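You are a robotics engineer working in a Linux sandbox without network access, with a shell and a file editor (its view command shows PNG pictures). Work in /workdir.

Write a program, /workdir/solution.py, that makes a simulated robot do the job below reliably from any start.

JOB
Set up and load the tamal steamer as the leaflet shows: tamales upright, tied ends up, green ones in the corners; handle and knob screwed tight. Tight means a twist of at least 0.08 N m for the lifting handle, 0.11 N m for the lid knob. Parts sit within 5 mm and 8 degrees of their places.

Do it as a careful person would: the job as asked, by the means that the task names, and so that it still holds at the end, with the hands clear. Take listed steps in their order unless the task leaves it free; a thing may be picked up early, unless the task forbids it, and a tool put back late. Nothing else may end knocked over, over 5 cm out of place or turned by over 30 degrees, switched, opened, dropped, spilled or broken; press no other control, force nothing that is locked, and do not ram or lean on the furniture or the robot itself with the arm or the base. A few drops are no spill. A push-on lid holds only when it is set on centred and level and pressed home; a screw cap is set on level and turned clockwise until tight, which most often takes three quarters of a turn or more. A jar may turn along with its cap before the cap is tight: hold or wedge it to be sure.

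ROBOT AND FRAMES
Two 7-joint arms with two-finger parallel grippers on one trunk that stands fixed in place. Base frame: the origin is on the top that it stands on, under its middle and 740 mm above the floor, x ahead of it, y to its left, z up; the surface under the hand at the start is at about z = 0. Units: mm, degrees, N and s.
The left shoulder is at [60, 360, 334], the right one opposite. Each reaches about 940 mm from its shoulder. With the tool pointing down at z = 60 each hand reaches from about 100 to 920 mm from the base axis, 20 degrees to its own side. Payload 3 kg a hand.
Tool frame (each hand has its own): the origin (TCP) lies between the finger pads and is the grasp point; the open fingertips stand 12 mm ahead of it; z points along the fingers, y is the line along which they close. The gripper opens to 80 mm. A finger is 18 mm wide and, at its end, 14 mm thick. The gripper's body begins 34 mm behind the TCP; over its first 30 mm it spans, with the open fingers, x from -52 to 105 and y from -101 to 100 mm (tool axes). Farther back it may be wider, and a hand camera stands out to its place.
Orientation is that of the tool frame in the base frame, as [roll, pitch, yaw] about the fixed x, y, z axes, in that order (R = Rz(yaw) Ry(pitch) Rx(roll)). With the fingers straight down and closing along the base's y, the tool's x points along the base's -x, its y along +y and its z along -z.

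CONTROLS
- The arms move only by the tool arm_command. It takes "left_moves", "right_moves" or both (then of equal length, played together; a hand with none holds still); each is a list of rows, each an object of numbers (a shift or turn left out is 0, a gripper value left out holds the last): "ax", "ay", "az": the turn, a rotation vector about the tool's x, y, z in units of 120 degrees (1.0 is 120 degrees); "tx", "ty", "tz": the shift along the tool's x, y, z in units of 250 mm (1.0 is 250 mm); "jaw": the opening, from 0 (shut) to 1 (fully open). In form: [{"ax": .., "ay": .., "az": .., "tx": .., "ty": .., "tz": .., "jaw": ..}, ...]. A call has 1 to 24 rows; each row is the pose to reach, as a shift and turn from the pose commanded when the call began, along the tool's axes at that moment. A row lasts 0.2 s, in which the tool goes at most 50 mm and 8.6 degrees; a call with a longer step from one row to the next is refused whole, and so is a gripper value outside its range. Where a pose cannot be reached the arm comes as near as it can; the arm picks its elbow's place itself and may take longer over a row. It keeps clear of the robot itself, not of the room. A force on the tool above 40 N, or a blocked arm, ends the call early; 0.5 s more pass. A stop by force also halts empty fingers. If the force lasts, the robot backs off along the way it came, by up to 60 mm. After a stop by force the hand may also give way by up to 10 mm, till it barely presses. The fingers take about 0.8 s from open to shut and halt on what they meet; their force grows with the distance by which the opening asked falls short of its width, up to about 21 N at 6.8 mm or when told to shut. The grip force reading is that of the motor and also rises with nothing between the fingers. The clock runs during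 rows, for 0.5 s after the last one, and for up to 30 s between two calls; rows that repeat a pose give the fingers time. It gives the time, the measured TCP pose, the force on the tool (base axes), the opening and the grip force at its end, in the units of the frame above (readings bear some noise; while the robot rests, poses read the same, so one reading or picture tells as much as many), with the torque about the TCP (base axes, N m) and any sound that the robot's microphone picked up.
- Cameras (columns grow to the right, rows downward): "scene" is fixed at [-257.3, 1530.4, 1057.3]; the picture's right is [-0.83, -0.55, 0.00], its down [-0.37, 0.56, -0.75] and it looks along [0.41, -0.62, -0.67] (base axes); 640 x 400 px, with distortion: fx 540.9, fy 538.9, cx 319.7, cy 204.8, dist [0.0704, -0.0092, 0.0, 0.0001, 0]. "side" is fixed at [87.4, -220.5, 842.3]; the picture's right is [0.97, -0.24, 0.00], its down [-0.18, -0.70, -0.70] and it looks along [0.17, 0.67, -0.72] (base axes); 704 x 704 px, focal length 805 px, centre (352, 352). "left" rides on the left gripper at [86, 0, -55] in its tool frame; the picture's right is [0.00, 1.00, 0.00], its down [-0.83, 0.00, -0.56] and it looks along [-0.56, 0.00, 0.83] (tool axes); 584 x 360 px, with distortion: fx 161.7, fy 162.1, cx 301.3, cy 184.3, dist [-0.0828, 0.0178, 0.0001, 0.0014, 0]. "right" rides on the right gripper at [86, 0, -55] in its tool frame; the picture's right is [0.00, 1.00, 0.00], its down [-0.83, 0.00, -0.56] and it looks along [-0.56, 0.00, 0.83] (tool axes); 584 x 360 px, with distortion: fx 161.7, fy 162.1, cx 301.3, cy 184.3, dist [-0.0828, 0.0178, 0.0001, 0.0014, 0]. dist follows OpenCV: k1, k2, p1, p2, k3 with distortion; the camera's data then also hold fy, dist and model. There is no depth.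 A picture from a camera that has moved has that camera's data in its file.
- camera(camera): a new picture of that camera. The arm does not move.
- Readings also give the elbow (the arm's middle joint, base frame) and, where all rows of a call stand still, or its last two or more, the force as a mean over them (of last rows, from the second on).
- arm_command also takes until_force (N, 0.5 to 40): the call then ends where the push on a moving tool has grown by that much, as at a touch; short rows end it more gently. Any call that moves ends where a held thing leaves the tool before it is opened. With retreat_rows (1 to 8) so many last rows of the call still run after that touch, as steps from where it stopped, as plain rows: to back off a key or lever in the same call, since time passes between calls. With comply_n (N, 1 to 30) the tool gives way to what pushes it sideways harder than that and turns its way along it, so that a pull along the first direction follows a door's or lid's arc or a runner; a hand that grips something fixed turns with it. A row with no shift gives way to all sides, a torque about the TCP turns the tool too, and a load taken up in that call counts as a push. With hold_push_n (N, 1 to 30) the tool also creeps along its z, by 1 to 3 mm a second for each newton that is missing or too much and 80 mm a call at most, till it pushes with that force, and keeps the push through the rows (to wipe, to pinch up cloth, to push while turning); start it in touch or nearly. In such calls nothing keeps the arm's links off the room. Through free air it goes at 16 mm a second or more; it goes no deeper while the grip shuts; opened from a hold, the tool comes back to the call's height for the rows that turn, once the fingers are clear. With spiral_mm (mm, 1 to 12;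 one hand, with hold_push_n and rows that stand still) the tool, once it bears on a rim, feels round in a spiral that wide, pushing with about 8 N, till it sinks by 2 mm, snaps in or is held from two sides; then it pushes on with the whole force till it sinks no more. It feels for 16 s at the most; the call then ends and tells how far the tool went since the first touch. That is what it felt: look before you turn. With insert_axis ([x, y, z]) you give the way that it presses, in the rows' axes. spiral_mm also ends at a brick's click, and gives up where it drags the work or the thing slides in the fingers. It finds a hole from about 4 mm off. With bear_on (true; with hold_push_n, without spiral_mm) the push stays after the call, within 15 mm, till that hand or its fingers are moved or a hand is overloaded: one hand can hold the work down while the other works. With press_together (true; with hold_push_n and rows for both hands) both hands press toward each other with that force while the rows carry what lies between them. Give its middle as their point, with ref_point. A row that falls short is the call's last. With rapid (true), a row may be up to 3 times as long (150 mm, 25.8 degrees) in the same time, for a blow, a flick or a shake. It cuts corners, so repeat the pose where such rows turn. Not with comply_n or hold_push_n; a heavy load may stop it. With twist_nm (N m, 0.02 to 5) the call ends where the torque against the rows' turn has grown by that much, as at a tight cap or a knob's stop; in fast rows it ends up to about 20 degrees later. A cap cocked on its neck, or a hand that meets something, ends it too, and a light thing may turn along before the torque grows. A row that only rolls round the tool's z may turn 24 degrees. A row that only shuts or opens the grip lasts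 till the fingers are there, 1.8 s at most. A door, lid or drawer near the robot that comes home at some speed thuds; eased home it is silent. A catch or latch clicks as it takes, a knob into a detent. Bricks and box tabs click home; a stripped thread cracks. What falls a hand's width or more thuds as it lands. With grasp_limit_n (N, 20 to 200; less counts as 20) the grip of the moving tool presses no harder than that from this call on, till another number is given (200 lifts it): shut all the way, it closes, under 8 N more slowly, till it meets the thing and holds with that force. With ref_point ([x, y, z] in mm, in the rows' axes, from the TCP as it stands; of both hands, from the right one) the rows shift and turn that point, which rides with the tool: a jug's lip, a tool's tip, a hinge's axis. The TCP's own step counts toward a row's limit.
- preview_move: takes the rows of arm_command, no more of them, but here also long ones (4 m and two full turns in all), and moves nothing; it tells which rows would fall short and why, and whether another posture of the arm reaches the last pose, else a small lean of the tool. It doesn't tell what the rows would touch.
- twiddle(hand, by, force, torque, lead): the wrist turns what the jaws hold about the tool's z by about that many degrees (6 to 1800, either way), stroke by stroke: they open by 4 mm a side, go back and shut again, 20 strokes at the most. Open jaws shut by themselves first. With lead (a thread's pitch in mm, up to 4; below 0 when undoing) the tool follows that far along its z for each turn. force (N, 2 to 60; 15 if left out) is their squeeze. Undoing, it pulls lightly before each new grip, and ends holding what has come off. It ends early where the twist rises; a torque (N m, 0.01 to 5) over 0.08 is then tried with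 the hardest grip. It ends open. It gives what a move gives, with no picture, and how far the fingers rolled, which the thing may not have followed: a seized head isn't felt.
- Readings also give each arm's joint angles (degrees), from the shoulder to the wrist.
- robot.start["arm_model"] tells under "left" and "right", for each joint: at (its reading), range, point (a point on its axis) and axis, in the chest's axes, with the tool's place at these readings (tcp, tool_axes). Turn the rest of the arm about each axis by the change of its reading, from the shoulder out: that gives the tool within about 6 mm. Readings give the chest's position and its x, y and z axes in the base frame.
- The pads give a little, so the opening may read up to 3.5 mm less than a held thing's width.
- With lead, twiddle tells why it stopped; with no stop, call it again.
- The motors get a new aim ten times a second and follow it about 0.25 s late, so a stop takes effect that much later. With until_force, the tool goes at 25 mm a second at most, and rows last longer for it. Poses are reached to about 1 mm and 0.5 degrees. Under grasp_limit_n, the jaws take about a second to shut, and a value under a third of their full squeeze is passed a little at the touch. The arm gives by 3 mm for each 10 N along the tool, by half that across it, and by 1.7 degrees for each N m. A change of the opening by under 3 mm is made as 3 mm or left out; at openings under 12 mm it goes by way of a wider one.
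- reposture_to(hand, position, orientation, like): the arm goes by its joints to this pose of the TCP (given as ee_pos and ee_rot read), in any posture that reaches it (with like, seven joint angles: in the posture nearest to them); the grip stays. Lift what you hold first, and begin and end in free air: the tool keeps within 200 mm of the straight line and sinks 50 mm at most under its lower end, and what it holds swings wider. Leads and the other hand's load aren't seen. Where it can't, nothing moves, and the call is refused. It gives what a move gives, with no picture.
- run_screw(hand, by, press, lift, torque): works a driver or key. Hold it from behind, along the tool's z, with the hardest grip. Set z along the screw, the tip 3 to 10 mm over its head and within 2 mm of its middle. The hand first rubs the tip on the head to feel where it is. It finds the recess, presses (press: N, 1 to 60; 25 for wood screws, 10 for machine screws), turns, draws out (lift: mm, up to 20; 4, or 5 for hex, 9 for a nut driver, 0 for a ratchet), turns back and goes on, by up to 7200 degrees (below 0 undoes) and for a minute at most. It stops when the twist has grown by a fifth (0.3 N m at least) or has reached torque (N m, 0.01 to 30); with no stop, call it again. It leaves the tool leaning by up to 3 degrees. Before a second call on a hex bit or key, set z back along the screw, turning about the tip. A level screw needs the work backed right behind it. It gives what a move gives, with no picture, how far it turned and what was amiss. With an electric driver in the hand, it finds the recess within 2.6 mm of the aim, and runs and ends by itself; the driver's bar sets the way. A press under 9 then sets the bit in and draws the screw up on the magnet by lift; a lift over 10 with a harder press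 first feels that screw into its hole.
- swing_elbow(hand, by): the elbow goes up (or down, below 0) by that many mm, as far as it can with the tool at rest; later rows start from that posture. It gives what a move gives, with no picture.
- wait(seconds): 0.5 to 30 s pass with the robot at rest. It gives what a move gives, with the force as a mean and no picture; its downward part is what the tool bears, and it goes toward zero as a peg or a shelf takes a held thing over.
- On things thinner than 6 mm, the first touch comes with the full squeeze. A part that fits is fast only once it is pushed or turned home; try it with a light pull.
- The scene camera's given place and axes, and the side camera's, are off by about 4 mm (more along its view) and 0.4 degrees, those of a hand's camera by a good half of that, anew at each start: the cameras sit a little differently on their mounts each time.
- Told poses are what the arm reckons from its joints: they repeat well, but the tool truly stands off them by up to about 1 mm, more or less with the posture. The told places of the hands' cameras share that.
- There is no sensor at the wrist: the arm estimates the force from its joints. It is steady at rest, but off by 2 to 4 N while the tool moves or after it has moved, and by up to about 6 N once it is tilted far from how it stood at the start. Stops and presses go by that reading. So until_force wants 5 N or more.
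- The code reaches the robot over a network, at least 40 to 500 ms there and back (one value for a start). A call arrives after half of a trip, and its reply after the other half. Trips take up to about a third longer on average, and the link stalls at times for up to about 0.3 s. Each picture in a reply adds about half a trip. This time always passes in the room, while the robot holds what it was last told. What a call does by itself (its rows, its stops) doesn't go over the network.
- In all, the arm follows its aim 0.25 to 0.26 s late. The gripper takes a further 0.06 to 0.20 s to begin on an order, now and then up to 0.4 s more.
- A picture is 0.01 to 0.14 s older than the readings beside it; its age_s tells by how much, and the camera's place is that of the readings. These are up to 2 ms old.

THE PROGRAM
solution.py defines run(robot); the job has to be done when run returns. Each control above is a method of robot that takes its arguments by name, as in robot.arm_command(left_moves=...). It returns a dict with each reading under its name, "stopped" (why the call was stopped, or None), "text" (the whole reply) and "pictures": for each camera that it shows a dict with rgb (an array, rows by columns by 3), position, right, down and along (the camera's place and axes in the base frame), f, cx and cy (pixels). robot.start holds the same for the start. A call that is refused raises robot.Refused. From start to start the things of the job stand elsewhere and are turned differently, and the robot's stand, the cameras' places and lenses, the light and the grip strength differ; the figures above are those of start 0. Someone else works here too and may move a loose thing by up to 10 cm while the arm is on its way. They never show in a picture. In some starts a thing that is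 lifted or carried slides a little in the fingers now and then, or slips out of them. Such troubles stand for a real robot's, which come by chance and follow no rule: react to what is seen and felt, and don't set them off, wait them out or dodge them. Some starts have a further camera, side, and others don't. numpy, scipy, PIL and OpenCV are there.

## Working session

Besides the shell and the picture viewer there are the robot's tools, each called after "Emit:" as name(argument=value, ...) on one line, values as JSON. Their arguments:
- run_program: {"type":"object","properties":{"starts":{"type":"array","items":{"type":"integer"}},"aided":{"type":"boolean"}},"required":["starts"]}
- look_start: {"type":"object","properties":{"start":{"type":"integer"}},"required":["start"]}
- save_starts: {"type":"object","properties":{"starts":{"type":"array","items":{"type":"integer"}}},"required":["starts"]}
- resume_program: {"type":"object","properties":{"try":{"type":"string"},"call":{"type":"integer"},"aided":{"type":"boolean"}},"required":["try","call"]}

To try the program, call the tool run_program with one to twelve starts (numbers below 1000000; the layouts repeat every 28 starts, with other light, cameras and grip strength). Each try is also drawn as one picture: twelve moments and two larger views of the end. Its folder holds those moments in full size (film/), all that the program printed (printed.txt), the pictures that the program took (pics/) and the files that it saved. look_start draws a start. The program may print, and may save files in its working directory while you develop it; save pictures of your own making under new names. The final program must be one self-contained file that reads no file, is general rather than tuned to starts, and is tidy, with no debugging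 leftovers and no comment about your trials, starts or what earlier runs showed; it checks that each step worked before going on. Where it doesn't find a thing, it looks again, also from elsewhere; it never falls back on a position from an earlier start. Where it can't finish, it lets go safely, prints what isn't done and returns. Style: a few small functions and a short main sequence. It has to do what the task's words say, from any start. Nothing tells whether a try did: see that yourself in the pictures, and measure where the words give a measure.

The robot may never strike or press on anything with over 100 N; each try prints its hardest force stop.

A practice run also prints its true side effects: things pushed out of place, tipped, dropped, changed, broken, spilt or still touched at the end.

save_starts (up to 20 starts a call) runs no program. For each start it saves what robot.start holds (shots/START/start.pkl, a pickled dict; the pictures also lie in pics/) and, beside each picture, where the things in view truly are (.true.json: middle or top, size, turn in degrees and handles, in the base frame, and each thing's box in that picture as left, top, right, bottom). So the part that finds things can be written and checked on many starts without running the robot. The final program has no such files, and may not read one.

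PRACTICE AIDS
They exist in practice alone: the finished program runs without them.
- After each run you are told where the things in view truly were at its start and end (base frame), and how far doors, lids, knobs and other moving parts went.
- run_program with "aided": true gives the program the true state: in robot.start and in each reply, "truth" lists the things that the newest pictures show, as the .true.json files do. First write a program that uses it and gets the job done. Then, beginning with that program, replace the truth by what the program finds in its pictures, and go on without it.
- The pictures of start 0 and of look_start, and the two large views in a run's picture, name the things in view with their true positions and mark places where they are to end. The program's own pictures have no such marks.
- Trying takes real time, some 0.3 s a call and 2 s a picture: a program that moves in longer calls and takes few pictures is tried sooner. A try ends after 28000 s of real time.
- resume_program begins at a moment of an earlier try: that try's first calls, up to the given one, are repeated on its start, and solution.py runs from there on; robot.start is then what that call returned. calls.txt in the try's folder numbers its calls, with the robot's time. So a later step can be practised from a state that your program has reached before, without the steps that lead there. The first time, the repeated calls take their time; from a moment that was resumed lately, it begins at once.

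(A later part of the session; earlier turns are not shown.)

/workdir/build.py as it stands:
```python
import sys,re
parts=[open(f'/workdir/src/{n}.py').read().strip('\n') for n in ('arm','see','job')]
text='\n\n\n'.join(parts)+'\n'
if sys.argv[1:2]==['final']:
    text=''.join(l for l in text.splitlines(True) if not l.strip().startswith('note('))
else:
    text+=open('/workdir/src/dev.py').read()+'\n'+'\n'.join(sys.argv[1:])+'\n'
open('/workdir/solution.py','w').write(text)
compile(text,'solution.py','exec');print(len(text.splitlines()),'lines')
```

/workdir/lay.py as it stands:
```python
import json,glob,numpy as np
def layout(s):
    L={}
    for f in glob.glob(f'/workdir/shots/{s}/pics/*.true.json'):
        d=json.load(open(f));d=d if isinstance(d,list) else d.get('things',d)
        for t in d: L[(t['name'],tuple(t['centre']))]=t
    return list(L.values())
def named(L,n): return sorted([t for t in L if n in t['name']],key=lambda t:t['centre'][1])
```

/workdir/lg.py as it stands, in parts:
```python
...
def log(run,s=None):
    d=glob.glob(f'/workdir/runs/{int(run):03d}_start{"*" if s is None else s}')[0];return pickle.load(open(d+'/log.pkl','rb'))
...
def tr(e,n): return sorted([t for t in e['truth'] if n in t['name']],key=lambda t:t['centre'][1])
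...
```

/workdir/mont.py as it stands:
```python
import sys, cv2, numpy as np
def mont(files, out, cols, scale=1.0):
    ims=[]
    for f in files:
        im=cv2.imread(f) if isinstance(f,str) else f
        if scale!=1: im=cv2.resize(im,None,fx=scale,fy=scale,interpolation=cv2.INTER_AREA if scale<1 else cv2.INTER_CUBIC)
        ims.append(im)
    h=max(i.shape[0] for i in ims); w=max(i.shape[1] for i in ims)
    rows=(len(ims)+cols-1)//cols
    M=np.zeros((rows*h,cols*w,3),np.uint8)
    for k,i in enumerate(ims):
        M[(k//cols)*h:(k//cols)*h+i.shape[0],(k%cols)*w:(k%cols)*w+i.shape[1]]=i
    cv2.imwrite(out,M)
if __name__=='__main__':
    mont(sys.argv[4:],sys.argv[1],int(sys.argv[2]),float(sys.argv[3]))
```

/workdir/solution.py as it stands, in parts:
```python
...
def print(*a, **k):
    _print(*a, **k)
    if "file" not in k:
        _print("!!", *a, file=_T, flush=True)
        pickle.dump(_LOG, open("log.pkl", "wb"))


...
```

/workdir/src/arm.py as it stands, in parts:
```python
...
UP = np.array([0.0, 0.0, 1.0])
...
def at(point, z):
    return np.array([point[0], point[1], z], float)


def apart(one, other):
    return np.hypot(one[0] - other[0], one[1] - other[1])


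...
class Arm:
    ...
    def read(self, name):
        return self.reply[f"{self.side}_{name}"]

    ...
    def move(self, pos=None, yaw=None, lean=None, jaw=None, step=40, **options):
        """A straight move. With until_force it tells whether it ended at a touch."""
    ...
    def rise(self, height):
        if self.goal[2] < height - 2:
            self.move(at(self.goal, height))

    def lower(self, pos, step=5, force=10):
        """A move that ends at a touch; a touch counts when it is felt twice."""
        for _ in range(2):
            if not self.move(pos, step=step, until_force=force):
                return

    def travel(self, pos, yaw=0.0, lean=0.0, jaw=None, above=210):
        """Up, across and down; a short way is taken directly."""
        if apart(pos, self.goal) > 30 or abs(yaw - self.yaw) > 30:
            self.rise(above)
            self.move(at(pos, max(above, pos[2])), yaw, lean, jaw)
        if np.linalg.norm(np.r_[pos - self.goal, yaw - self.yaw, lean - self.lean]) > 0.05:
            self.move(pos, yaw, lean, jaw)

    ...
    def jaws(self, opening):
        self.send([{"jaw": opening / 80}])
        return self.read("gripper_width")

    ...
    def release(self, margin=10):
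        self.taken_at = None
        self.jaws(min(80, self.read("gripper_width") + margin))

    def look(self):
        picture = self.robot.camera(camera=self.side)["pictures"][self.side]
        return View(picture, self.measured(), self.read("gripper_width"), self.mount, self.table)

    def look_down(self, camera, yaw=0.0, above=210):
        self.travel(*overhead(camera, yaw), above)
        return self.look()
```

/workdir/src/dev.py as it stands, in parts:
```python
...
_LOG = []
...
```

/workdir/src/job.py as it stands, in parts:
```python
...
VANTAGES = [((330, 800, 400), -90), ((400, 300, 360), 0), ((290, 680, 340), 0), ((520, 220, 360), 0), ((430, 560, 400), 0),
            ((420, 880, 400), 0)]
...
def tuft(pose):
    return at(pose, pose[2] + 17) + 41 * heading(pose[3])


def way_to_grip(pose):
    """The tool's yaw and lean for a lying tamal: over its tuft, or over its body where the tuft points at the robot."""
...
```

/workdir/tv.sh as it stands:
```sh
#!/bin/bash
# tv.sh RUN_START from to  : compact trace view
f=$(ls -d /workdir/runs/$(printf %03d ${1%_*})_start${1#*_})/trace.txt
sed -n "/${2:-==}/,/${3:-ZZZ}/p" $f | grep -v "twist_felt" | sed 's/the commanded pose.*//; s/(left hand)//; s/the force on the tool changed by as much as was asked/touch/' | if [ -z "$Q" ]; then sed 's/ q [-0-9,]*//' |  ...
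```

```bash
cd /workdir && head -3 runs/026_start0/calls.txt | cut -c1-200; grep -n " 3[2-4][0-9]\.[0-9]" runs/026_start0/calls.txt | cut -c1-120 | head -30; cat runs/012_start9/solution.py | tail -40; python3 - <<'E'
from lg import *
L=log(26,0)
for k in (29,30,31,33,35,39):
    for t in tr(L[k],'banana'): print(k,t)
E
```

```text
1 1.3 s arm_command
2 5.4 s arm_command
3 8.8 s arm_command
169:169 322.1 s arm_command
170:170 323.1 s arm_command
171:171 323.4 s camera
172:172 324.9 s arm_command
173:173 328.4 s reposture_to
174:174 331.6 s arm_command
175:175 331.8 s camera
176:176 334.3 s arm_command
177:177 335.6 s arm_command
178:178 335.8 s camera
179:179 337.6 s arm_command
180:180 339.3 s arm_command
181:181 341.1 s arm_command
182:182 342.5 s arm_command
183:183 345.8 s arm_command
184:184 349.7 s arm_command
        if r['stopped']:
            o=[]
            for k in range(6):
                r=robot.arm_command(left_moves=[dict(az=2/120),dict(az=4/120)],hold_push_n=press);o.append((r['left_torque'][2],r['left_force'][2]))
            print('nudges',o)
            if np.mean([x[0] for x in o])>0.25: break
        r=robot.arm_command(left_moves=[dict(tz=-3/250)]);r=robot.arm_command(left_moves=[dict(jaw=(width+10)/80)]);a.sync(r)
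        a.go([xy[0],xy[1],z],O(5));a.go(a.p,O(y0));a.go(a.p,jaw=0)
    r=robot.arm_command(left_moves=[dict(tz=-3/250)]);r=robot.arm_command(left_moves=[dict(jaw=(width+10)/80)]);a.sync(r)
    a.go([xy[0],xy[1],z+60],O(0))
def tams(r,n): return sorted([t for t in r['truth'] if n in t['name']],key=lambda t:t['centre'][1])
def top(r):
    t=max([t for t in r['truth'] if 'tamal' in t['name'] and 'pot' not in t['name']],key=lambda t:t['centre'][2]);print('   TOP',t['centre'],t['yaw'],t['tilt'],t['foot_top_z']);return np.array(t['centre'],float)
def run(robot):
    a=Arm(robot);b=Arm(robot,'right')
    a.go([419,575,300]);
    b.go([400,170,220],O(0))
    r=b.look();t=tams(r,'banana')[0]
    w=t['yaw']+90;u=np.array([np.cos(np.radians(w)),np.sin(np.radians(w)),0]);c=np.array(t['centre'],float)
    g=c+u*(40-49);g[2]=30
    R=O(w,20)
    b.go(g-R[:,2]*70,R,jaw=52);b.look();b.go(g,step=20);b.show('at',True);b.look()
    b.go(b.p,jaw=0);b.show('shut')
    b.go(b.p+[0,0,70]);b.show('lift');top(b.look())
    H=np.array([430,260,170.])
    b.go(H,O(0,-70));b.show('up',True);top(b.look())
    a.go([430,260,300],O(180-360),jaw=44);a.show('left',True);c=top(a.look());print(c)
    robot.camera(camera='side')
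    a.go([c[0],c[1],c[2]+49+20]);a.look();b.look()
    a.go([c[0],c[1],c[2]+49-6],step=10,until_force=10);a.show('at');a.look();b.look()
    a.go(a.p,jaw=0);a.show('shut');print(a.r['right_force']);top(a.look());b.look();robot.camera(camera='side')
    b.go(b.p,jaw=60);a.show('rel');top(a.look())
    b.go(b.p-b.R[:,2]*60);top(b.look())
    a.go([430,260,240]);a.go([415,530,240],O(-92));a.show('over');top(a.look())
    pot=np.array([368,575.]);ux=rot('z',-92)[:2,0];uy=rot('z',-92)[:2,1]
    cell=pot+ux*46+uy*47
    a.go([cell[0],cell[1],185]);c=top(a.look());print(cell)
    a.go(a.p+np.r_[cell-c[:2],0]);top(a.look())
    a.go([a.p[0],a.p[1],117],step=4,until_force=8);a.show('in');top(a.look())
    a.go(a.p,jaw=30);top(a.look());a.go(a.p+[0,0,80]);top(a.look())
29 {'name': 'banana-leaf tamal', 'centre': [380.0, 161.0, 28.0], 'size': [36.0, 29.0, 98.0], 'yaw': -86.0, 'tilt': 90, 'foot_top_z': [14.0, 43.0]}
29 {'name': 'banana-leaf tamal', 'centre': [380.0, 227.0, 28.0], 'size': [36.0, 29.0, 98.0], 'yaw': -91.0, 'tilt': 90, 'foot_top_z': [14.0, 43.0]}
29 {'name': 'banana-leaf tamal', 'centre': [379.0, 300.0, 28.0], 'size': [36.0, 29.0, 98.0], 'yaw': -88.0, 'tilt': 90, 'foot_top_z': [14.0, 43.0]}
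29 {'name': 'banana-leaf tamal', 'centre': [378.0, 365.0, 28.0], 'size': [36.0, 29.0, 98.0], 'yaw': -93.0, 'tilt': 90, 'foot_top_z': [14.0, 43.0]}
30 {'name': 'banana-leaf tamal', 'centre': [380.0, 161.0, 28.0], 'size': [36.0, 29.0, 98.0], 'yaw': -86.0, 'tilt': 90, 'foot_top_z': [14.0, 43.0]}
30 {'name': 'banana-leaf tamal', 'centre': [380.0, 227.0, 28.0], 'size': [36.0, 29.0, 98.0], 'yaw': -91.0, 'tilt': 90, 'foot_top_z': [14.0, 43.0]}
30 {'name': 'banana-leaf tamal', 'centre': [379.0, 300.0, 28.0], 'size': [36.0, 29.0, 98.0], 'yaw': -88.0, 'tilt': 90, 'foot_top_z': [14.0, 43.0]}
30 {'name': 'banana-leaf tamal', 'centre': [378.0, 365.0, 28.0], 'size': [36.0, 29.0, 98.0], 'yaw': -93.0, 'tilt': 90, 'foot_top_z': [14.0, 43.0]}
31 {'name': 'banana-leaf tamal', 'centre': [498.0, 138.0, 49.0], 'size': [36.0, 29.0, 98.0], 'yaw': 180.0, 'tilt': 0, 'foot_top_z': [0.0, 98.0]}
31 {'name': 'banana-leaf tamal', 'centre': [383.0, 242.0, 28.0], 'size': [36.0, 29.0, 98.0], 'yaw': -74.0, 'tilt': 90, 'foot_top_z': [14.0, 43.0]}
31 {'name': 'banana-leaf tamal', 'centre': [379.0, 300.0, 28.0], 'size': [36.0, 29.0, 98.0], 'yaw': -88.0, 'tilt': 90, 'foot_top_z': [14.0, 43.0]}
31 {'name': 'banana-leaf tamal', 'centre': [378.0, 365.0, 28.0], 'size': [36.0, 29.0, 98.0], 'yaw': -93.0, 'tilt': 90, 'foot_top_z': [14.0, 43.0]}
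33 {'name': 'banana-leaf tamal', 'centre': [383.0, 242.0, 28.0], 'size': [36.0, 29.0, 98.0], 'yaw': -74.0, 'tilt': 90, 'foot_top_z': [14.0, 43.0]}
33 {'name': 'banana-leaf tamal', 'centre': [379.0, 300.0, 28.0], 'size': [36.0, 29.0, 98.0], 'yaw': -88.0, 'tilt': 90, 'foot_top_z': [14.0, 43.0]}
33 {'name': 'banana-leaf tamal', 'centre': [378.0, 365.0, 28.0], 'size': [36.0, 29.0, 98.0], 'yaw': -93.0, 'tilt': 90, 'foot_top_z': [14.0, 43.0]}
33 {'name': 'banana-leaf tamal', 'centre': [324.0, 606.0, 73.0], 'size': [36.0, 29.0, 98.0], 'yaw': -102.0, 'tilt': 0, 'foot_top_z': [24.0, 122.0]}
35 {'name': 'banana-leaf tamal', 'centre': [496.0, 138.0, 49.0], 'size': [36.0, 29.0, 98.0], 'yaw': 179.0, 'tilt': 0, 'foot_top_z': [0.0, 98.0]}
35 {'name': 'banana-leaf tamal', 'centre': [379.0, 300.0, 28.0], 'size': [36.0, 29.0, 98.0], 'yaw': -87.0, 'tilt': 90, 'foot_top_z': [14.0, 43.0]}
35 {'name': 'banana-leaf tamal', 'centre': [378.0, 365.0, 28.0], 'size': [36.0, 29.0, 98.0], 'yaw': -93.0, 'tilt': 90, 'foot_top_z': [14.0, 43.0]}
35 {'name': 'banana-leaf tamal', 'centre': [324.0, 606.0, 73.0], 'size': [36.0, 29.0, 98.0], 'yaw': -102.0, 'tilt': 0, 'foot_top_z': [24.0, 122.0]}
39 {'name': 'banana-leaf tamal', 'centre': [500.0, 190.0, 14.0], 'size': [36.0, 29.0, 98.0], 'yaw': 178.0, 'tilt': 90, 'foot_top_z': [0.0, 29.0]}
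39 {'name': 'banana-leaf tamal', 'centre': [378.0, 365.0, 28.0], 'size': [36.0, 29.0, 98.0], 'yaw': -93.0, 'tilt': 90, 'foot_top_z': [14.0, 43.0]}
39 {'name': 'banana-leaf tamal', 'centre': [413.0, 587.0, 73.0], 'size': [36.0, 29.0, 98.0], 'yaw': -102.0, 'tilt': 0, 'foot_top_z': [24.0, 122.0]}
39 {'name': 'banana-leaf tamal', 'centre': [324.0, 606.0, 73.0], 'size': [36.0, 29.0, 98.0], 'yaw': -102.0, 'tilt': 0, 'foot_top_z': [24.0, 122.0]}
```

```bash
cd /workdir && python3 - <<'E'
from lg import *
L=log(26,0)
print(L[29]['mount'].tolist(),L[29]['table'].tolist())
print(tr(L[29],'corn'))
E
mkdir -p exp; cat > exp/e1.py <<'E'
def tt(view_e, n, near):
    return min([t for t in _LOG[-1]['truth'] if n in t['name']], key=lambda t: apart(t['centre'], near))
def _run(robot):
    arm = Arm(robot, "left")
    for y, w, ask in ((161, 4, 18.2), (227, -1, 17), (300, 2, 16), (365, -3, 14.5)):
        pose = np.array([379.5, y, 14, w])
        yaw, lean = way_to_grip(pose)
        arm.travel(tuft(pose) + 22 * UP, yaw, lean, jaw=38)
        arm.lower(tuft(pose))
        print('ask', ask, arm.jaws(ask), arm.read('grip_force'))
        for z in (45, 70, 130):
            arm.move(at(arm.goal, z), step=15)
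            arm.look(); t = tt(0, 'banana', pose); print(z, t['centre'], t['tilt'], arm.read('gripper_width'), arm.read('grip_force'))
        robot.wait(seconds=4)
        arm.look(); t = tt(0, 'banana', pose); print('w', t['centre'], t['tilt'])
        arm.move(tuft(pose), step=8)
        arm.look(); t = tt(0, 'banana', pose); print('down', t['centre'], t['tilt'])
        arm.release(18)
        arm.rise(100)
E
python3 build.py "$(cat exp/e1.py)"
```

```text
[-0.7088009463294206, -0.7814032883656125, 4.452890587375892, 0.2845416878245989, -0.2241359586974233, -0.006545648240426796] [166.0, 161.0, 147.0]
[{'name': 'corn-husk tamal', 'centre': [245.0, 153.0, 28.0], 'size': [36.0, 29.0, 98.0], 'yaw': -94.0, 'tilt': 90, 'foot_top_z': [14.0, 43.0]}, {'name': 'corn-husk tamal', 'centre': [245.0, 228.0, 28.0], 'size': [36.0, 29.0, 98.0], 'yaw': -89.0, 'tilt': 90, 'foot_top_z': [14.0, 43.0]}, {'name': 'corn-husk tamal', 'centre': [244.0, 295.0, 28.0], 'size': [36.0, 29.0, 98.0], 'yaw': -92.0, 'tilt': 90, 'foot_top_z': [14.0, 43.0]}, {'name': 'corn-husk tamal', 'centre': [243.0, 369.0, 28.0], 'size': [36.0, 29.0, 98.0], 'yaw': -87.0, 'tilt': 90, 'foot_top_z': [14.0, 43.0]}]
1037 lines
```

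Emit:
resume_program(try="026_start0", call=174, aided=true)

```text
start 0: the program ran to its end; ended at 425 s after 67 calls; force stops 0; side effects: none; picture: runs/027_start0/film.png
truly, at the start (base frame, mm): tamal steamer pot middle [358.0, 552.0, 49.0], turned -101.0 degrees; steaming rack middle [178.0, 944.0, 25.0], turned -111.0 degrees; silver divider middle [340.0, 734.0, 33.0], turned 0.0 degrees; red divider middle [340.0, 802.0, 33.0], turned 0.0 degrees; silver divider middle [340.0, 700.0, 33.0], turned 0.0 degrees; red divider middle [340.0, 768.0, 33.0], turned 0.0 degrees; banana-leaf tamal middle [378.0, 365.0, 28.0], turned -93.0 degrees; banana-leaf tamal middle [379.0, 300.0, 28.0], turned -88.0 degrees; banana-leaf tamal middle [380.0, 227.0, 28.0], turned -91.0 degrees; banana-leaf tamal middle [380.0, 161.0, 28.0], turned -86.0 degrees; corn-husk tamal middle [243.0, 369.0, 28.0], turned -87.0 degrees; corn-husk tamal middle [244.0, 295.0, 28.0], turned -92.0 degrees; corn-husk tamal middle [245.0, 228.0, 28.0], turned -89.0 degrees; corn-husk tamal middle [245.0, 153.0, 28.0], turned -94.0 degrees; domed steamer lid middle [491.0, 951.0, 34.0], turned -107.0 degrees; lifting handle middle [195.0, 780.0, 39.0], turned -90.0 degrees
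truly, at the end (base frame, mm): tamal steamer pot middle [358.0, 552.0, 49.0], turned -101.0 degrees; steaming rack middle [358.0, 554.0, 29.0], turned -145.0 degrees; silver divider middle [335.0, 557.0, 51.0], turned 79.0 degrees; red divider middle [362.0, 575.0, 51.0], turned -11.0 degrees; silver divider middle [381.0, 548.0, 51.0], turned 79.0 degrees; red divider middle [353.0, 529.0, 51.0], turned -11.0 degrees; banana-leaf tamal middle [379.0, 365.0, 28.0], turned -93.0 degrees; banana-leaf tamal middle [379.0, 300.0, 28.0], turned -88.0 degrees; banana-leaf tamal middle [378.0, 228.0, 28.0], turned -93.0 degrees; banana-leaf tamal middle [379.0, 163.0, 28.0], turned -89.0 degrees; corn-husk tamal middle [243.0, 369.0, 28.0], turned -87.0 degrees; corn-husk tamal middle [244.0, 295.0, 28.0], turned -92.0 degrees; corn-husk tamal middle [245.0, 228.0, 28.0], turned -89.0 degrees; corn-husk tamal middle [245.0, 153.0, 28.0], turned -94.0 degrees; domed steamer lid middle [491.0, 951.0, 34.0], turned -107.0 degrees; lifting handle middle [358.0, 554.0, 81.0], turned -92.0 degrees
ask 18.2 20.4 6.6
45 [380.0, 161.0, 35.0] 82 20.4 7.3
70 [385.0, 165.0, 47.0] 65 20.4 6.9
130 [392.0, 167.0, 95.0] 48 20.4 6.7
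w [392.0, 167.0, 94.0] 48
down [379.0, 163.0, 29.0] 92
ask 17 20.4 9.9
45 [378.0, 227.0, 42.0] 90 20.4 9.8
70 [379.0, 227.0, 68.0] 90 20.4 10.2
130 [379.0, 228.0, 127.0] 89 20.4 9.5
w [379.0, 228.0, 126.0] 88
down [378.0, 228.0, 29.0] 90
ask 16 20.1 11.5
45 [379.0, 300.0, 42.0] 90 20.1 11.2
70 [379.0, 299.0, 66.0] 89 20.1 11.6
130 [379.0, 300.0, 126.0] 89 20.1 11.3
w [379.0, 300.0, 126.0] 89
down [379.0, 300.0, 28.0] 90
ask 14.5 19.0 11.8
45 [378.0, 365.0, 42.0] 90 19.0 11.4
70 [378.0, 365.0, 67.0] 90 19.0 12.0
130 [378.0, 365.0, 126.0] 89 19.0 11.2
w [378.0, 365.0, 126.0] 89
down [379.0, 365.0, 28.0] 90
```

```bash
cd /workdir && grep -n "== a green" -A3 runs/026_start3/trace.txt | head -5 | cut -c1-150; grep -n " 28[0-9]\.[0-9]" runs/026_start3/calls.txt; cat > exp/e2.py <<'E'
def tt(n, near):
    return min([t for t in _LOG[-1]['truth'] if n in t['name']], key=lambda t: apart(t['centre'], near))
def _run(robot):
    arm = Arm(robot, "left")
    arm.look_down(*VANTAGES[1])
    T = sorted([t for t in _LOG[-1]['truth'] if 'banana' in t['name']], key=lambda t: t['centre'][1])
    T += sorted([t for t in _LOG[-1]['truth'] if 'corn' in t['name']], key=lambda t: t['centre'][1])[:3]
    for t, ask in zip(T, (17.2, 16, 14.5, 12, 18.2, 17, 15.5)):
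        pose = np.array([*t['centre'][:2], 14, t['yaw'] + 90])
        yaw, lean = way_to_grip(pose)
        arm.travel(tuft(pose) + 22 * UP, yaw, lean, jaw=38, above=120)
        arm.lower(tuft(pose))
        print(t['name'], 'ask', ask, arm.jaws(ask), arm.read('grip_force'), [l for l in arm.reply['text'].split('\n') if 'sound' in l or 'heard' in l])
        arm.move(at(arm.goal, 70), step=15)
        arm.look(); u = tt(t['name'], pose); print(u, arm.read('gripper_width'), arm.read('grip_force'))
        arm.move(tuft(pose), step=8)
        arm.release(18)
        arm.rise(100)
E
python3 build.py "$(cat exp/e2.py)"
```

```text
212:== a green tamal {'colour': 'green', 'cell': (-45.5, 45.5), 'axis': 0}
213-284 l travel<look_down n1 355.7,608.9,210.8 y90 l34 F 0.4,-0.9,-0.3 T -0.07 w 79.6 0.1 q -53,-2,3,139,22,71,28
214-287 l travel<look_down n12 440.1,299.6,265.8 y0 l34 F -0.1,-0.4,-0.4 T -0.11 w 79.6 0.0 q -22,-2,29,129,4,87,5
215-   look 29
--
167:167 282.7 s arm_command
168:168 283.5 s arm_command
169:169 283.6 s camera
170:170 284.4 s arm_command
171:171 287.4 s arm_command
172:172 287.5 s camera
173:173 289.7 s arm_command
1036 lines
```

Emit:
resume_program(try="026_start3", call=169, aided=true)

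```text
start 3: the program ran to its end; ended at 368 s after 72 calls; force stops 0; side effects: ts leaf0 broken; ts leaf1 broken; ts leaf2 broken; picture: runs/028_start3/film.png
truly, at the start (base frame, mm): tamal steamer pot middle [356.0, 555.0, 49.0], turned -88.0 degrees; steaming rack middle [220.0, 939.0, 25.0], turned -105.0 degrees; silver divider middle [340.0, 734.0, 33.0], turned 0.0 degrees; red divider middle [340.0, 802.0, 33.0], turned 0.0 degrees; silver divider middle [340.0, 700.0, 33.0], turned 0.0 degrees; red divider middle [340.0, 768.0, 33.0], turned 0.0 degrees; banana-leaf tamal middle [409.0, 369.0, 28.0], turned -95.0 degrees; banana-leaf tamal middle [407.0, 304.0, 28.0], turned -90.0 degrees; banana-leaf tamal middle [405.0, 231.0, 28.0], turned -93.0 degrees; banana-leaf tamal middle [403.0, 165.0, 28.0], turned -88.0 degrees; corn-husk tamal middle [274.0, 378.0, 28.0], turned -89.0 degrees; corn-husk tamal middle [272.0, 304.0, 28.0], turned -94.0 degrees; corn-husk tamal middle [270.0, 237.0, 28.0], turned -91.0 degrees; corn-husk tamal middle [268.0, 163.0, 28.0], turned -96.0 degrees; domed steamer lid middle [449.0, 933.0, 34.0], turned -95.0 degrees; lifting handle middle [195.0, 780.0, 39.0], turned -90.0 degrees
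truly, at the end (base frame, mm): tamal steamer pot middle [356.0, 554.0, 49.0], turned -88.0 degrees; steaming rack middle [357.0, 553.0, 29.0], turned -149.0 degrees; silver divider middle [333.0, 552.0, 51.0], turned 92.0 degrees; red divider middle [355.0, 577.0, 51.0], turned 3.0 degrees; silver divider middle [380.0, 555.0, 51.0], turned 92.0 degrees; red divider middle [357.0, 530.0, 51.0], turned 2.0 degrees; banana-leaf tamal middle [408.0, 368.0, 28.0], turned -95.0 degrees; banana-leaf tamal middle [407.0, 305.0, 28.0], turned -90.0 degrees; banana-leaf tamal middle [404.0, 232.0, 28.0], turned -94.0 degrees; banana-leaf tamal middle [403.0, 163.0, 28.0], turned -86.0 degrees; corn-husk tamal middle [274.0, 378.0, 28.0], turned -89.0 degrees; corn-husk tamal middle [271.0, 304.0, 28.0], turned -94.0 degrees; corn-husk tamal middle [270.0, 237.0, 28.0], turned -91.0 degrees; corn-husk tamal middle [268.0, 162.0, 28.0], turned -94.0 degrees; domed steamer lid middle [449.0, 933.0, 34.0], turned -95.0 degrees; lifting handle middle [357.0, 553.0, 81.0], turned -100.0 degrees
banana-leaf tamal ask 17.2 19.0 11.2 []
{'name': 'banana-leaf tamal', 'centre': [405.0, 163.0, 55.0], 'size': [36.0, 29.0, 98.0], 'yaw': -87.0, 'tilt': 75, 'foot_top_z': [28.0, 81.0]} 18.9 11.6
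banana-leaf tamal ask 16 17.5 13.8 []
{'name': 'banana-leaf tamal', 'centre': [405.0, 232.0, 67.0], 'size': [36.0, 29.0, 98.0], 'yaw': -94.0, 'tilt': 90, 'foot_top_z': [52.0, 82.0]} 17.4 13.3
banana-leaf tamal ask 14.5 16.1 11.8 []
{'name': 'banana-leaf tamal', 'centre': [407.0, 304.0, 67.0], 'size': [36.0, 29.0, 98.0], 'yaw': -90.0, 'tilt': 90, 'foot_top_z': [53.0, 82.0]} 16.1 12.5
banana-leaf tamal ask 12 12.7 8.2 []
{'name': 'banana-leaf tamal', 'centre': [413.0, 369.0, 46.0], 'size': [36.0, 29.0, 98.0], 'yaw': -96.0, 'tilt': 65, 'foot_top_z': [12.0, 80.0]} 12.7 4.6
corn-husk tamal ask 18.2 21.4 22.1 []
{'name': 'corn-husk tamal', 'centre': [267.0, 162.0, 67.0], 'size': [36.0, 29.0, 98.0], 'yaw': -94.0, 'tilt': 90, 'foot_top_z': [52.0, 81.0]} 21.3 22.6
corn-husk tamal ask 17 21.8 38.2 []
{'name': 'corn-husk tamal', 'centre': [270.0, 237.0, 67.0], 'size': [36.0, 29.0, 98.0], 'yaw': -91.0, 'tilt': 90, 'foot_top_z': [52.0, 82.0]} 21.8 37.7
corn-husk tamal ask 15.5 21.9 37.8 []
{'name': 'corn-husk tamal', 'centre': [272.0, 304.0, 68.0], 'size': [36.0, 29.0, 98.0], 'yaw': -94.0, 'tilt': 90, 'foot_top_z': [53.0, 82.0]} 21.9 38.4
```

```bash
cd /workdir && python3 lg.py 27_0 2 7 && cp v/a.png v/b.png && python3 lg.py 28_3 5 1
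```

```text
(no output)
```

View /workdir/v/b.png

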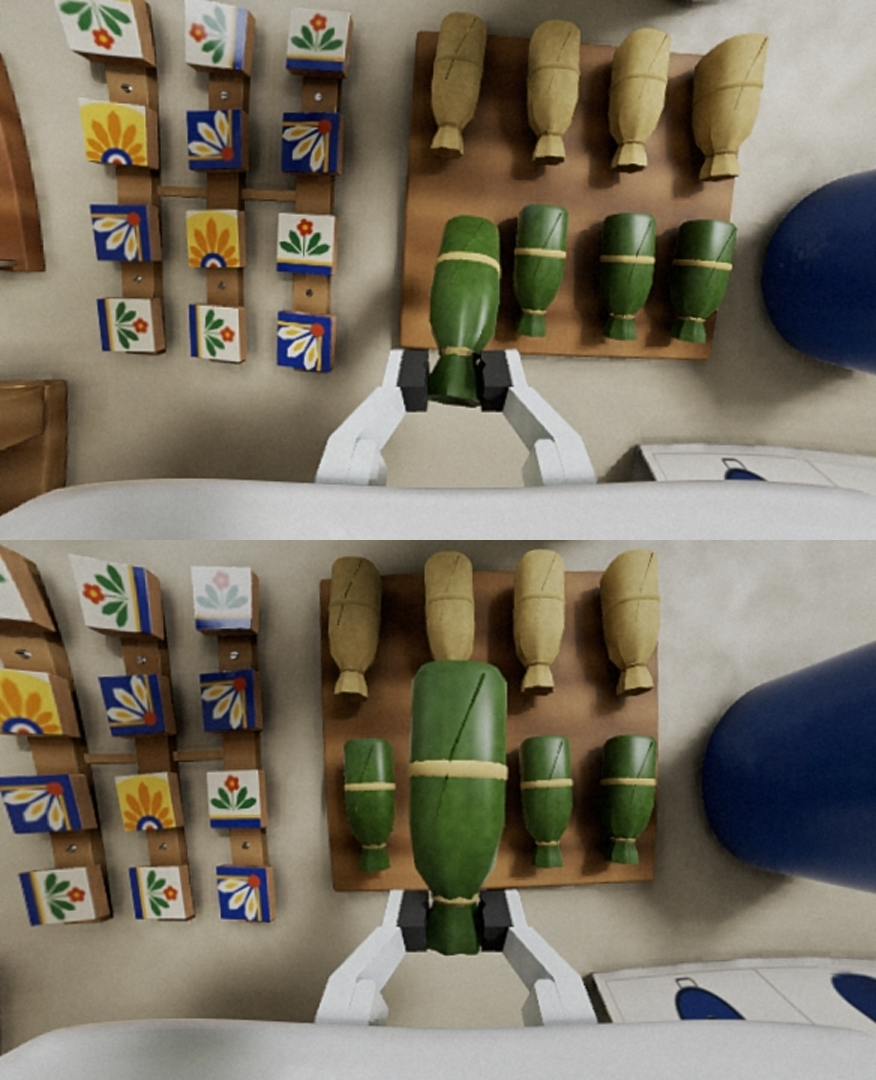

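View /workdir/v/a.png

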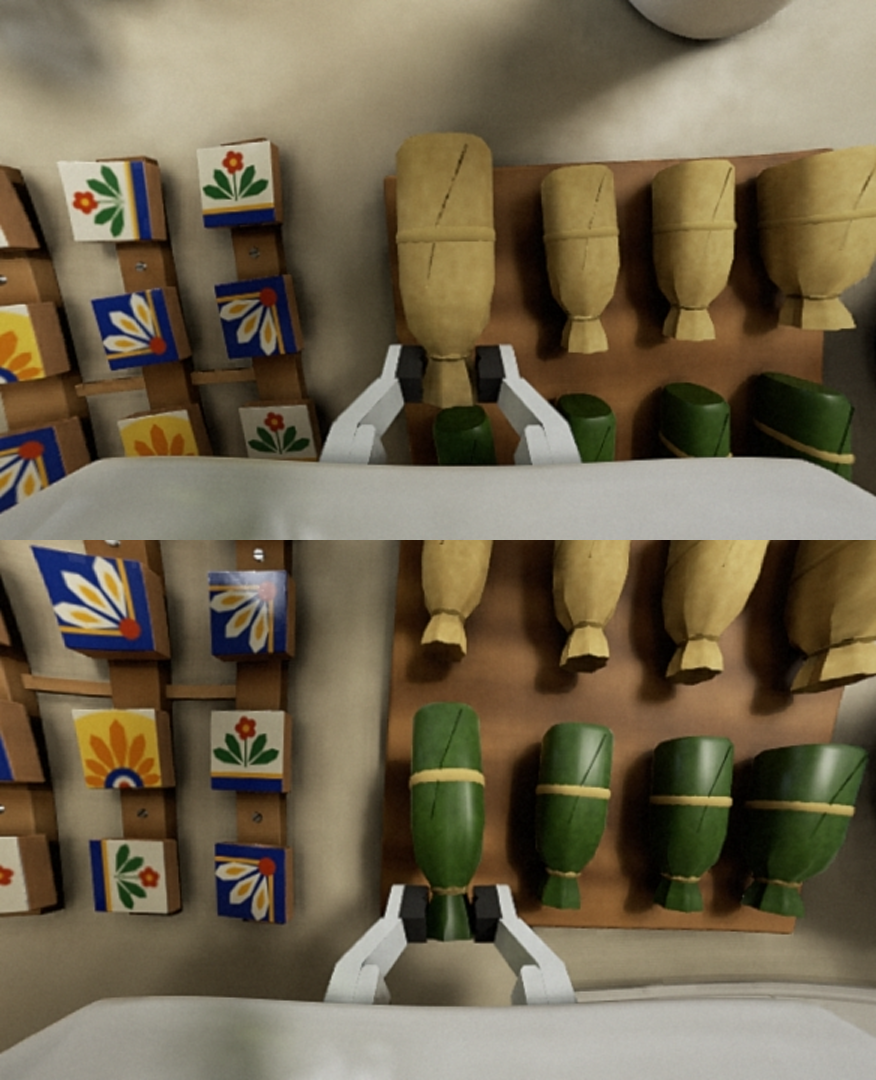

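```bash
cd /workdir && ./tv.sh 25_0 "== a green" | head -24; echo; ./tv.sh 25_6 "== the rack" "== the lifting" | head -40; cat runs/025_start6/printed.txt runs/026_start6/printed.txt| head -20
```

```text
Trouble: it slipped out of the fingers
Not done: the rack, the lifting handle, a silver divider, a silver divider, a red divider, a red divider, a green tamal, a green tamal, a green tamal, a green tamal, a corn tamal, a corn tamal, a corn tamal, a corn tamal, the lid, the knob
Trouble with the rack: it slipped out of the fingers.
Trouble with a silver divider: the arm fell short of a pose.
Trouble with a silver divider: the fingers met something.
Trouble with a silver divider: the fingers met something.
Trouble with a silver divider: the fingers met something.
Not done: a silver divider, a silver divider, a red divider, a red divider, a green tamal, a green tamal, a green tamal, a green tamal, a corn tamal, a corn tamal, a corn tamal, a corn tamal, the lid, the knob, tightening the knob
```

```bash
cd /workdir && Q=1 ./tv.sh 26_6 "== a silver" | head -22; grep -n " r " runs/026_start3/trace.txt | head -8 | cut -c1-220
```

```text
== a silver divider {'silver': True, 'side': -1}
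257 l travel<look_down n1 354.6,642.4,210.1 y90 l34 F 2.0,-1.2,-0.8 T -0.06 w 79.7 0.1 q -23,2,-29,134,22,73,25
263 l travel<look_down n24 329.8,759.7,305.9 y-90 l34 F 1.3,-0.8,-2.7 T 0.01 w 79.7 0.0 q -21,-21,-33,148,-60,35,-98
   look 22
267 l travel<close_in n12 381.0,783.8,209.9 y0 l34 F 1.3,-0.5,-1.1 T -0.03 w 79.7 0.1 q -21,21,-26,111,-16,74,-40
268 l travel<close_in n2 380.9,784.2,156.4 y0 l34 F 2.3,-0.3,-1.0 T -0.12 w 79.7 0.2 q -22,26,-25,112,-14,68,-39
   look 23
   # close [341.24, 784.32, 0.0, 0.09]
271 l travel<look_down n2 380.6,783.9,210.2 y0 l34 F 1.9,1.1,-2.0 T -0.03 w 79.7 0.1 q -21,21,-26,111,-16,74,-40
272 l travel<look_down n3 381.6,699.3,209.9 y0 l34 F 1.3,1.3,-1.5 T 0.28 w 79.7 0.1 q -15,12,-24,123,-17,74,-31
274 l travel<look_down n3 382.0,699.7,105.9 y0 l34 F 2.3,0.3,-1.1 T 0.08 w 79.7 0.1 q -17,24,-22,124,-14,61,-30
   look 24
   # plate [341.57, 699.89, 60.0, 0.02]
277 l travel<take n5 377.7,695.7,92.5 y-1 l0 F 0.3,-15.1,12.2 T -0.06 w 24.5 7.6 q -32,14,-14,144,10,24,-54
!! Trouble with a silver divider: the arm fell short of a pose.
279 l jaws<release n1 377.5,689.7,92.6 y-1 l0 F 1.4,0.2,-0.7 T -0.07 w 34.8 0.1 q -31,13,-14,145,10,24,-54
281 l recover n4 377.0,697.1,230.7 y-0 l0 F 1.8,-0.2,-2.1 T -0.13 w 34.8 0.0 q -29,-6,-18,142,-4,44,-44
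285 l travel<look_down n13 354.8,643.4,206.5 y91 l33 F 1.0,-1.1,0.8 T 0.05 w 79.9 0.1 q -33,2,-19,135,22,72,26
286 l travel<look_down n1 354.9,644.2,174.1 y90 l34 F 0.2,-1.5,0.0 T 0.01 w 79.9 0.1 q -33,7,-19,135,24,68,23
   look 25
   # pot [372.11, 588.19, 0.0, 9.68]
   # ridge [0.44, 0.69] [0.01, 0.06, 0.23] 2
1:1 r travel<park n1 562.3,24.2,379.7 y-0 l-0 F -0.1,0.0,-1.1 T 0.1 w 80.0 0.1 q 33,13,5,94,-1,73,38
2:4 r travel<park n11 419.6,-360.0,379.3 y0 l-0 F 0.3,-0.3,0.0 T 0.0 w 80.0 0.0 q 16,-37,-14,145,-9,71,8
492:660 r travel<rake n20 295.9,307.6,310.1 y-78 l17 F -1.1,0.6,-1.1 T -0.03 w 29.6 0.1 q 119,39,-64,93,53,62,119
493:662 r travel<park n2 295.0,308.2,362.4 y-78 l17 F -1.4,0.3,-1.3 T -0.04 w 29.6 0.0 q 122,43,-75,88,58,72,119
507:682 r travel<rake n4 291.5,325.9,352.4 y-80 l18 F -1.5,0.6,-1.4 T -0.06 w 29.6 0.1 q 123,56,-84,85,72,80,119
508:682 r travel<park n1 291.3,326.0,354.7 y-80 l18 F -0.6,-0.4,-1.5 T -0.07 w 29.6 0.1 q 123,56,-84,84,71,80,119
522:706 r travel<rake n3 291.2,326.3,355.0 y-80 l18 F -0.7,1.8,0.0 T -0.01 w 29.6 0.0 q 123,56,-84,85,71,80,119
523:706 r travel<park n1 291.2,326.3,355.0 y-80 l18 F -0.7,1.8,-0.1 T 0.0 w 29.6 0.0 q 123,56,-84,85,71,80,119
```

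```bash
cd /workdir && python3 - <<'E'
from lay import *
for s in range(28):
    L=layout(s);p=named(L,'pot')[0];d=named(L,'silver')
    P=np.array(p['centre'][:2]);D=np.array(d[0]['centre'][:2])
    c=lambda st,op=11:np.hypot(max(abs(D[0]+st-P[0])-10.5,0),D[1]-P[1]-28-op/2)-94.2
    print(s,P,p['yaw']+90,D,d[0]['yaw'],' '.join('%d:%.0f'%(st,c(st)) for st in (36,50,60,-50,-60)))
E
```

```text
0 [358. 552.] -11.0 [340. 700.] 0.0 36:21 50:22 60:25 -50:34 -60:39
1 [337. 556.] 1.0 [340. 700.] 0.0 36:20 50:24 60:28 -50:22 -60:26
2 [303. 570.] -4.0 [340. 700.] 0.0 36:21 50:29 60:35 -50:2 -60:3
3 [356. 555.] 2.0 [340. 700.] 0.0 36:18 50:20 60:22 -50:30 -60:35
4 [298. 534.] 2.0 [340. 700.] 0.0 36:55 50:61 60:67 -50:38 -60:39
5 [340. 562.] 3.0 [340. 700.] 0.0 36:13 50:18 60:21 -50:18 -60:21
6 [354. 587.] 0.0 [340. 700.] 0.0 36:-14 50:-11 60:-7 -50:2 -60:8
7 [299. 551.] 1.0 [340. 700.] 0.0 36:39 50:47 60:53 -50:21 -60:22
8 [369. 535.] 5.0 [340. 700.] 0.0 36:37 50:38 60:39 -50:54 -60:59
9 [369. 575.] -2.0 [340. 700.] 0.0 36:-3 50:-2 60:-0 -50:20 -60:26
10 [310. 559.] -2.0 [340. 700.] 0.0 36:27 50:34 60:40 -50:14 -60:15
11 [351. 567.] 3.0 [340. 700.] 0.0 36:6 50:9 60:12 -50:17 -60:22
12 [363. 572.] 0.0 [340. 700.] 0.0 36:0 50:2 60:4 -50:19 -60:25
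13 [299. 569.] -1.0 [340. 700.] 0.0 36:24 50:32 60:39 -50:3 -60:4
14 [307. 540.] 1.0 [340. 700.] 0.0 36:45 50:52 60:57 -50:32 -60:33
15 [352. 545.] -6.0 [340. 700.] 0.0 36:28 50:30 60:33 -50:38 -60:42
16 [341. 548.] 5.0 [340. 700.] 0.0 36:27 50:30 60:34 -50:31 -60:35
17 [338. 531.] -4.0 [340. 700.] 0.0 36:44 50:48 60:51 -50:46 -60:49
18 [306. 556.] 8.0 [340. 700.] 0.0 36:31 50:39 60:44 -50:16 -60:17
19 [298. 583.] 5.0 [340. 750.] 0.0 36:55 50:62 60:68 -50:39 -60:40
20 [306. 554.] 10.0 [340. 700.] 0.0 36:33 50:40 60:46 -50:18 -60:19
21 [291. 535.] 1.0 [340. 700.] 0.0 36:57 50:64 60:70 -50:37 -60:37
22 [286. 547.] -1.0 [340. 700.] 0.0 36:49 50:58 60:64 -50:25 -60:25
23 [311. 566.] -2.0 [340. 700.] 0.0 36:20 50:27 60:33 -50:7 -60:8
24 [318. 560.] -3.0 [340. 700.] 0.0 36:22 50:29 60:34 -50:14 -60:16
25 [299. 566.] -4.0 [340. 700.] 0.0 36:26 50:35 60:41 -50:6 -60:7
26 [304. 563.] -5.0 [340. 700.] 0.0 36:26 50:34 60:40 -50:9 -60:10
27 [335. 550.] -1.0 [340. 700.] 0.0 36:26 50:31 60:34 -50:27 -60:31
```

```bash
cd /workdir && cat c2.py; echo ------; cat lf.py; echo -----; cat vt.py | head -20; python3 - <<'E'
from lay import *
for s in range(28):
    L=layout(s);p=named(L,'pot')[0]
    print(s,p['centre'][:2],[(int(t['centre'][0]),int(t['centre'][1]),int(t['yaw']+90)) for t in named(L,'banana')[-2:]+named(L,'corn')[-2:]], len(named(L,'banana')),len(named(L,'corn')))
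E
```

```text
exec(open('c1.py').read().split('for s in range')[0])
import itertools
cases=[]
for s in range(28):
    L=layout(s);p=named(L,'pot')[0];pot=np.r_[p['centre'][:2],0,p['yaw']+90]
    t=named(L,'corn')[-1];w=t['yaw']+90;cases.append((s,pot,np.r_[t['centre'][:2],14,w]))
opts=list(itertools.product((41,15),(-20,-35,-50,-65,-80),(20,30,40,50)))
R=np.zeros((28,len(opts)));RR=R.copy()
for s,pot,t in cases:
    for k,(a,dy,lean) in enumerate(opts):
        w=t[3];f=t[:3]+a*heading(w)+(27 if a>30 else 33)*heading(w+90);tcp=at(f-47*heading(w+dy+90),34)
        R[s,k]=min(clearance(pot,tcp,w+dy,lean));RR[s,k]=reach(tcp,w+dy,lean)
for k,o in enumerate(opts): print(o,'minclr %d'%R[:,k].min(),'minreach %d'%RR[:,k].min(),int((R[:,k]>=10).sum()))
for s in (1,2,3,7,14,17,18,21,22,27):
    sc=np.where(RR[s]>310,R[s],-1);k=np.argsort(-sc)[:3];print(s,cases[s][1].round(),cases[s][2].round(),[(opts[j],int(R[s,j]),int(RR[s,j])) for j in k])
------
from geo import *
from scipy.optimize import minimize
d='runs/003_start0/pics/'
P=[loadpic(d+f'{n:03d}_left.png') for n in (3,5,8,10,13,15)]
def pl(x):
    x0,t,yw=x
    ex=np.array([np.sin(yw),-np.cos(yw),0]);n=np.array([np.cos(yw),np.sin(yw),0]);up=n*np.sin(t)+np.array([0,0,np.cos(t)])
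    return np.array([x0,580,130]),ex,-up
def cost(x):
    o,ex,ey=pl(x);c=0
    for a,b in((3,4),(4,5),(0,1),(1,2),(1,4)):
        A=plane(P[a],o+ey*(30 if a>2 else -20),ex,ey,300,80,1.0).mean(2);B=plane(P[b],o+ey*(30 if a>2 else -20),ex,ey,300,80,1.0).mean(2)
        A=cv2.GaussianBlur(A,(0,0),1)-cv2.GaussianBlur(A,(0,0),8);B=cv2.GaussianBlur(B,(0,0),1)-cv2.GaussianBlur(B,(0,0),8)
        c-=np.corrcoef(A.ravel(),B.ravel())[0,1]
    return c
best=min(((cost((x,np.radians(t),0)),x,t) for x in range(590,640,3) for t in (25,30,35,40)))
r=minimize(cost,[best[1],np.radians(best[2]),0],method='Nelder-Mead',options=dict(initial_simplex=np.array([best[1],np.radians(best[2]),0])+np.r_[np.zeros((1,3)),np.diag([2,.03,.02])]))
print(best,r.x,np.degrees(r.x[1:]),r.fun)
o,ex,ey=pl(r.x);print(o,ex,ey)
save('v/a.png',plane(P[4],o,ex,ey,480,340,0.5))
-----
import pickle,numpy as np,cv2
exec(open('/workdir/src/arm.py').read());exec(open('/workdir/src/see.py').read())
from mont import mont
def table_of(c):
    rgb=np.asarray(c['rgb'])[:220].reshape(-1,3).astype(float);s=rgb.sum(1)
    m=(s>np.percentile(s,55))&(s<np.percentile(s,85))
    return np.median(rgb[m],0)
def load(s,run='022'):
    L=pickle.load(open(f'/workdir/runs/{run}_start{s}/log.pkl','rb'));return L
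def V(e,mount=np.zeros(6),table=None):
    return View(e['pic'],(np.array(e['pos'],float),turn('xyz',e['rot'])),e['width'],mount,table if table is not None else table_of(e['pic']))
def tr(e,n): return sorted([t for t in e['truth'] if n in t['name']],key=lambda t:t['centre'][1])
def tag(L,t): return [e for e in L if e['tag']==t]
def draw(v,solids,pose,scale=3,pad=25,crop=True):
    im=cv2.resize(np.ascontiguousarray(np.asarray(v.picture['rgb'])[:,:,::-1]),None,fx=scale,fy=scale,interpolation=cv2.INTER_CUBIC)
    p,n=outline(v,solids,pose);px=v.project(placed(p,pose))
    for q in px[::2]: cv2.circle(im,tuple(np.int32(np.round((q+.5)*scale-.5))),1,(0,255,255),-1)
    if crop and len(px):
        lo=np.maximum(px.min(0)-pad,0)*scale;hi=(px.max(0)+pad)*scale
        im=im[int(lo[1]):int(hi[1]),int(lo[0]):int(hi[0])]
0 [358.0, 552.0] [(379, 300, 2), (378, 365, -3), (244, 295, -2), (243, 369, 3)] 4 4
1 [337.0, 556.0] [(394, 294, -5), (402, 359, -10), (259, 307, -9), (268, 381, -4)] 4 4
2 [303.0, 570.0] [(372, 337, 5), (368, 403, 0), (237, 327, 1), (233, 401, 6)] 4 4
3 [356.0, 555.0] [(407, 304, 0), (409, 369, -5), (272, 304, -4), (274, 378, 1)] 4 4
4 [298.0, 534.0] [(389, 274, -9), (401, 339, -14), (255, 297, -13), (270, 370, -8)] 4 4
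5 [340.0, 562.0] [(377, 284, -13), (393, 348, -18), (245, 315, -17), (264, 387, -12)] 4 4
6 [354.0, 587.0] [(386, 274, -20), (411, 335, -25), (260, 322, -24), (288, 391, -19)] 4 4
7 [299.0, 551.0] [(356, 312, 4), (353, 377, -1), (221, 303, 0), (218, 377, 5)] 4 4
8 [369.0, 535.0] [(395, 292, 12), (384, 357, 7), (263, 265, 8), (250, 338, 13)] 4 4
9 [369.0, 575.0] [(350, 307, -8), (361, 372, -13), (216, 326, -12), (229, 400, -7)] 4 4
10 [310.0, 559.0] [(366, 312, 19), (347, 375, 14), (237, 270, 15), (216, 341, 20)] 4 4
11 [351.0, 567.0] [(408, 282, 5), (404, 348, 0), (273, 271, 1), (269, 345, 6)] 4 4
12 [363.0, 572.0] [(404, 284, -14), (422, 348, -19), (273, 319, -18), (293, 390, -13)] 4 4
13 [299.0, 569.0] [(357, 300, -7), (367, 365, -12), (223, 317, -11), (235, 391, -6)] 4 4
14 [307.0, 540.0] [(395, 293, 2), (394, 359, -3), (260, 289, -2), (259, 363, 3)] 4 4
15 [352.0, 545.0] [(345, 288, -6), (354, 353, -11), (211, 303, -10), (221, 376, -5)] 4 4
16 [341.0, 548.0] [(368, 304, 14), (355, 368, 9), (237, 272, 10), (222, 345, 15)] 4 4
17 [338.0, 531.0] [(400, 277, -3), (406, 342, -8), (266, 285, -7), (272, 359, -2)] 4 4
18 [306.0, 556.0] [(380, 302, -2), (385, 368, -7), (246, 308, -6), (251, 382, -1)] 4 4
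19 [298.0, 583.0] [(396, 315, -2), (400, 381, -7), (261, 320, -6), (265, 395, -1)] 4 4
20 [306.0, 554.0] [(379, 287, 5), (376, 353, 0), (245, 277, 1), (241, 351, 6)] 4 4
21 [291.0, 535.0] [(407, 300, 7), (402, 365, 2), (273, 285, 3), (267, 359, 8)] 4 4
22 [286.0, 547.0] [(371, 320, 3), (370, 386, -2), (236, 315, -1), (235, 389, 4)] 4 4
23 [311.0, 566.0] [(403, 293, -13), (421, 357, -18), (272, 325, -17), (292, 397, -12)] 4 4
24 [318.0, 560.0] [(384, 277, -10), (398, 341, -15), (252, 303, -14), (268, 375, -9)] 4 4
25 [299.0, 566.0] [(350, 280, -8), (360, 344, -13), (216, 299, -12), (228, 372, -7)] 4 4
26 [304.0, 563.0] [(386, 303, 6), (381, 369, 1), (251, 290, 2), (246, 364, 7)] 4 4
27 [335.0, 550.0] [(348, 312, -2), (353, 377, -7), (213, 318, -6), (219, 392, -1)] 4 4
```

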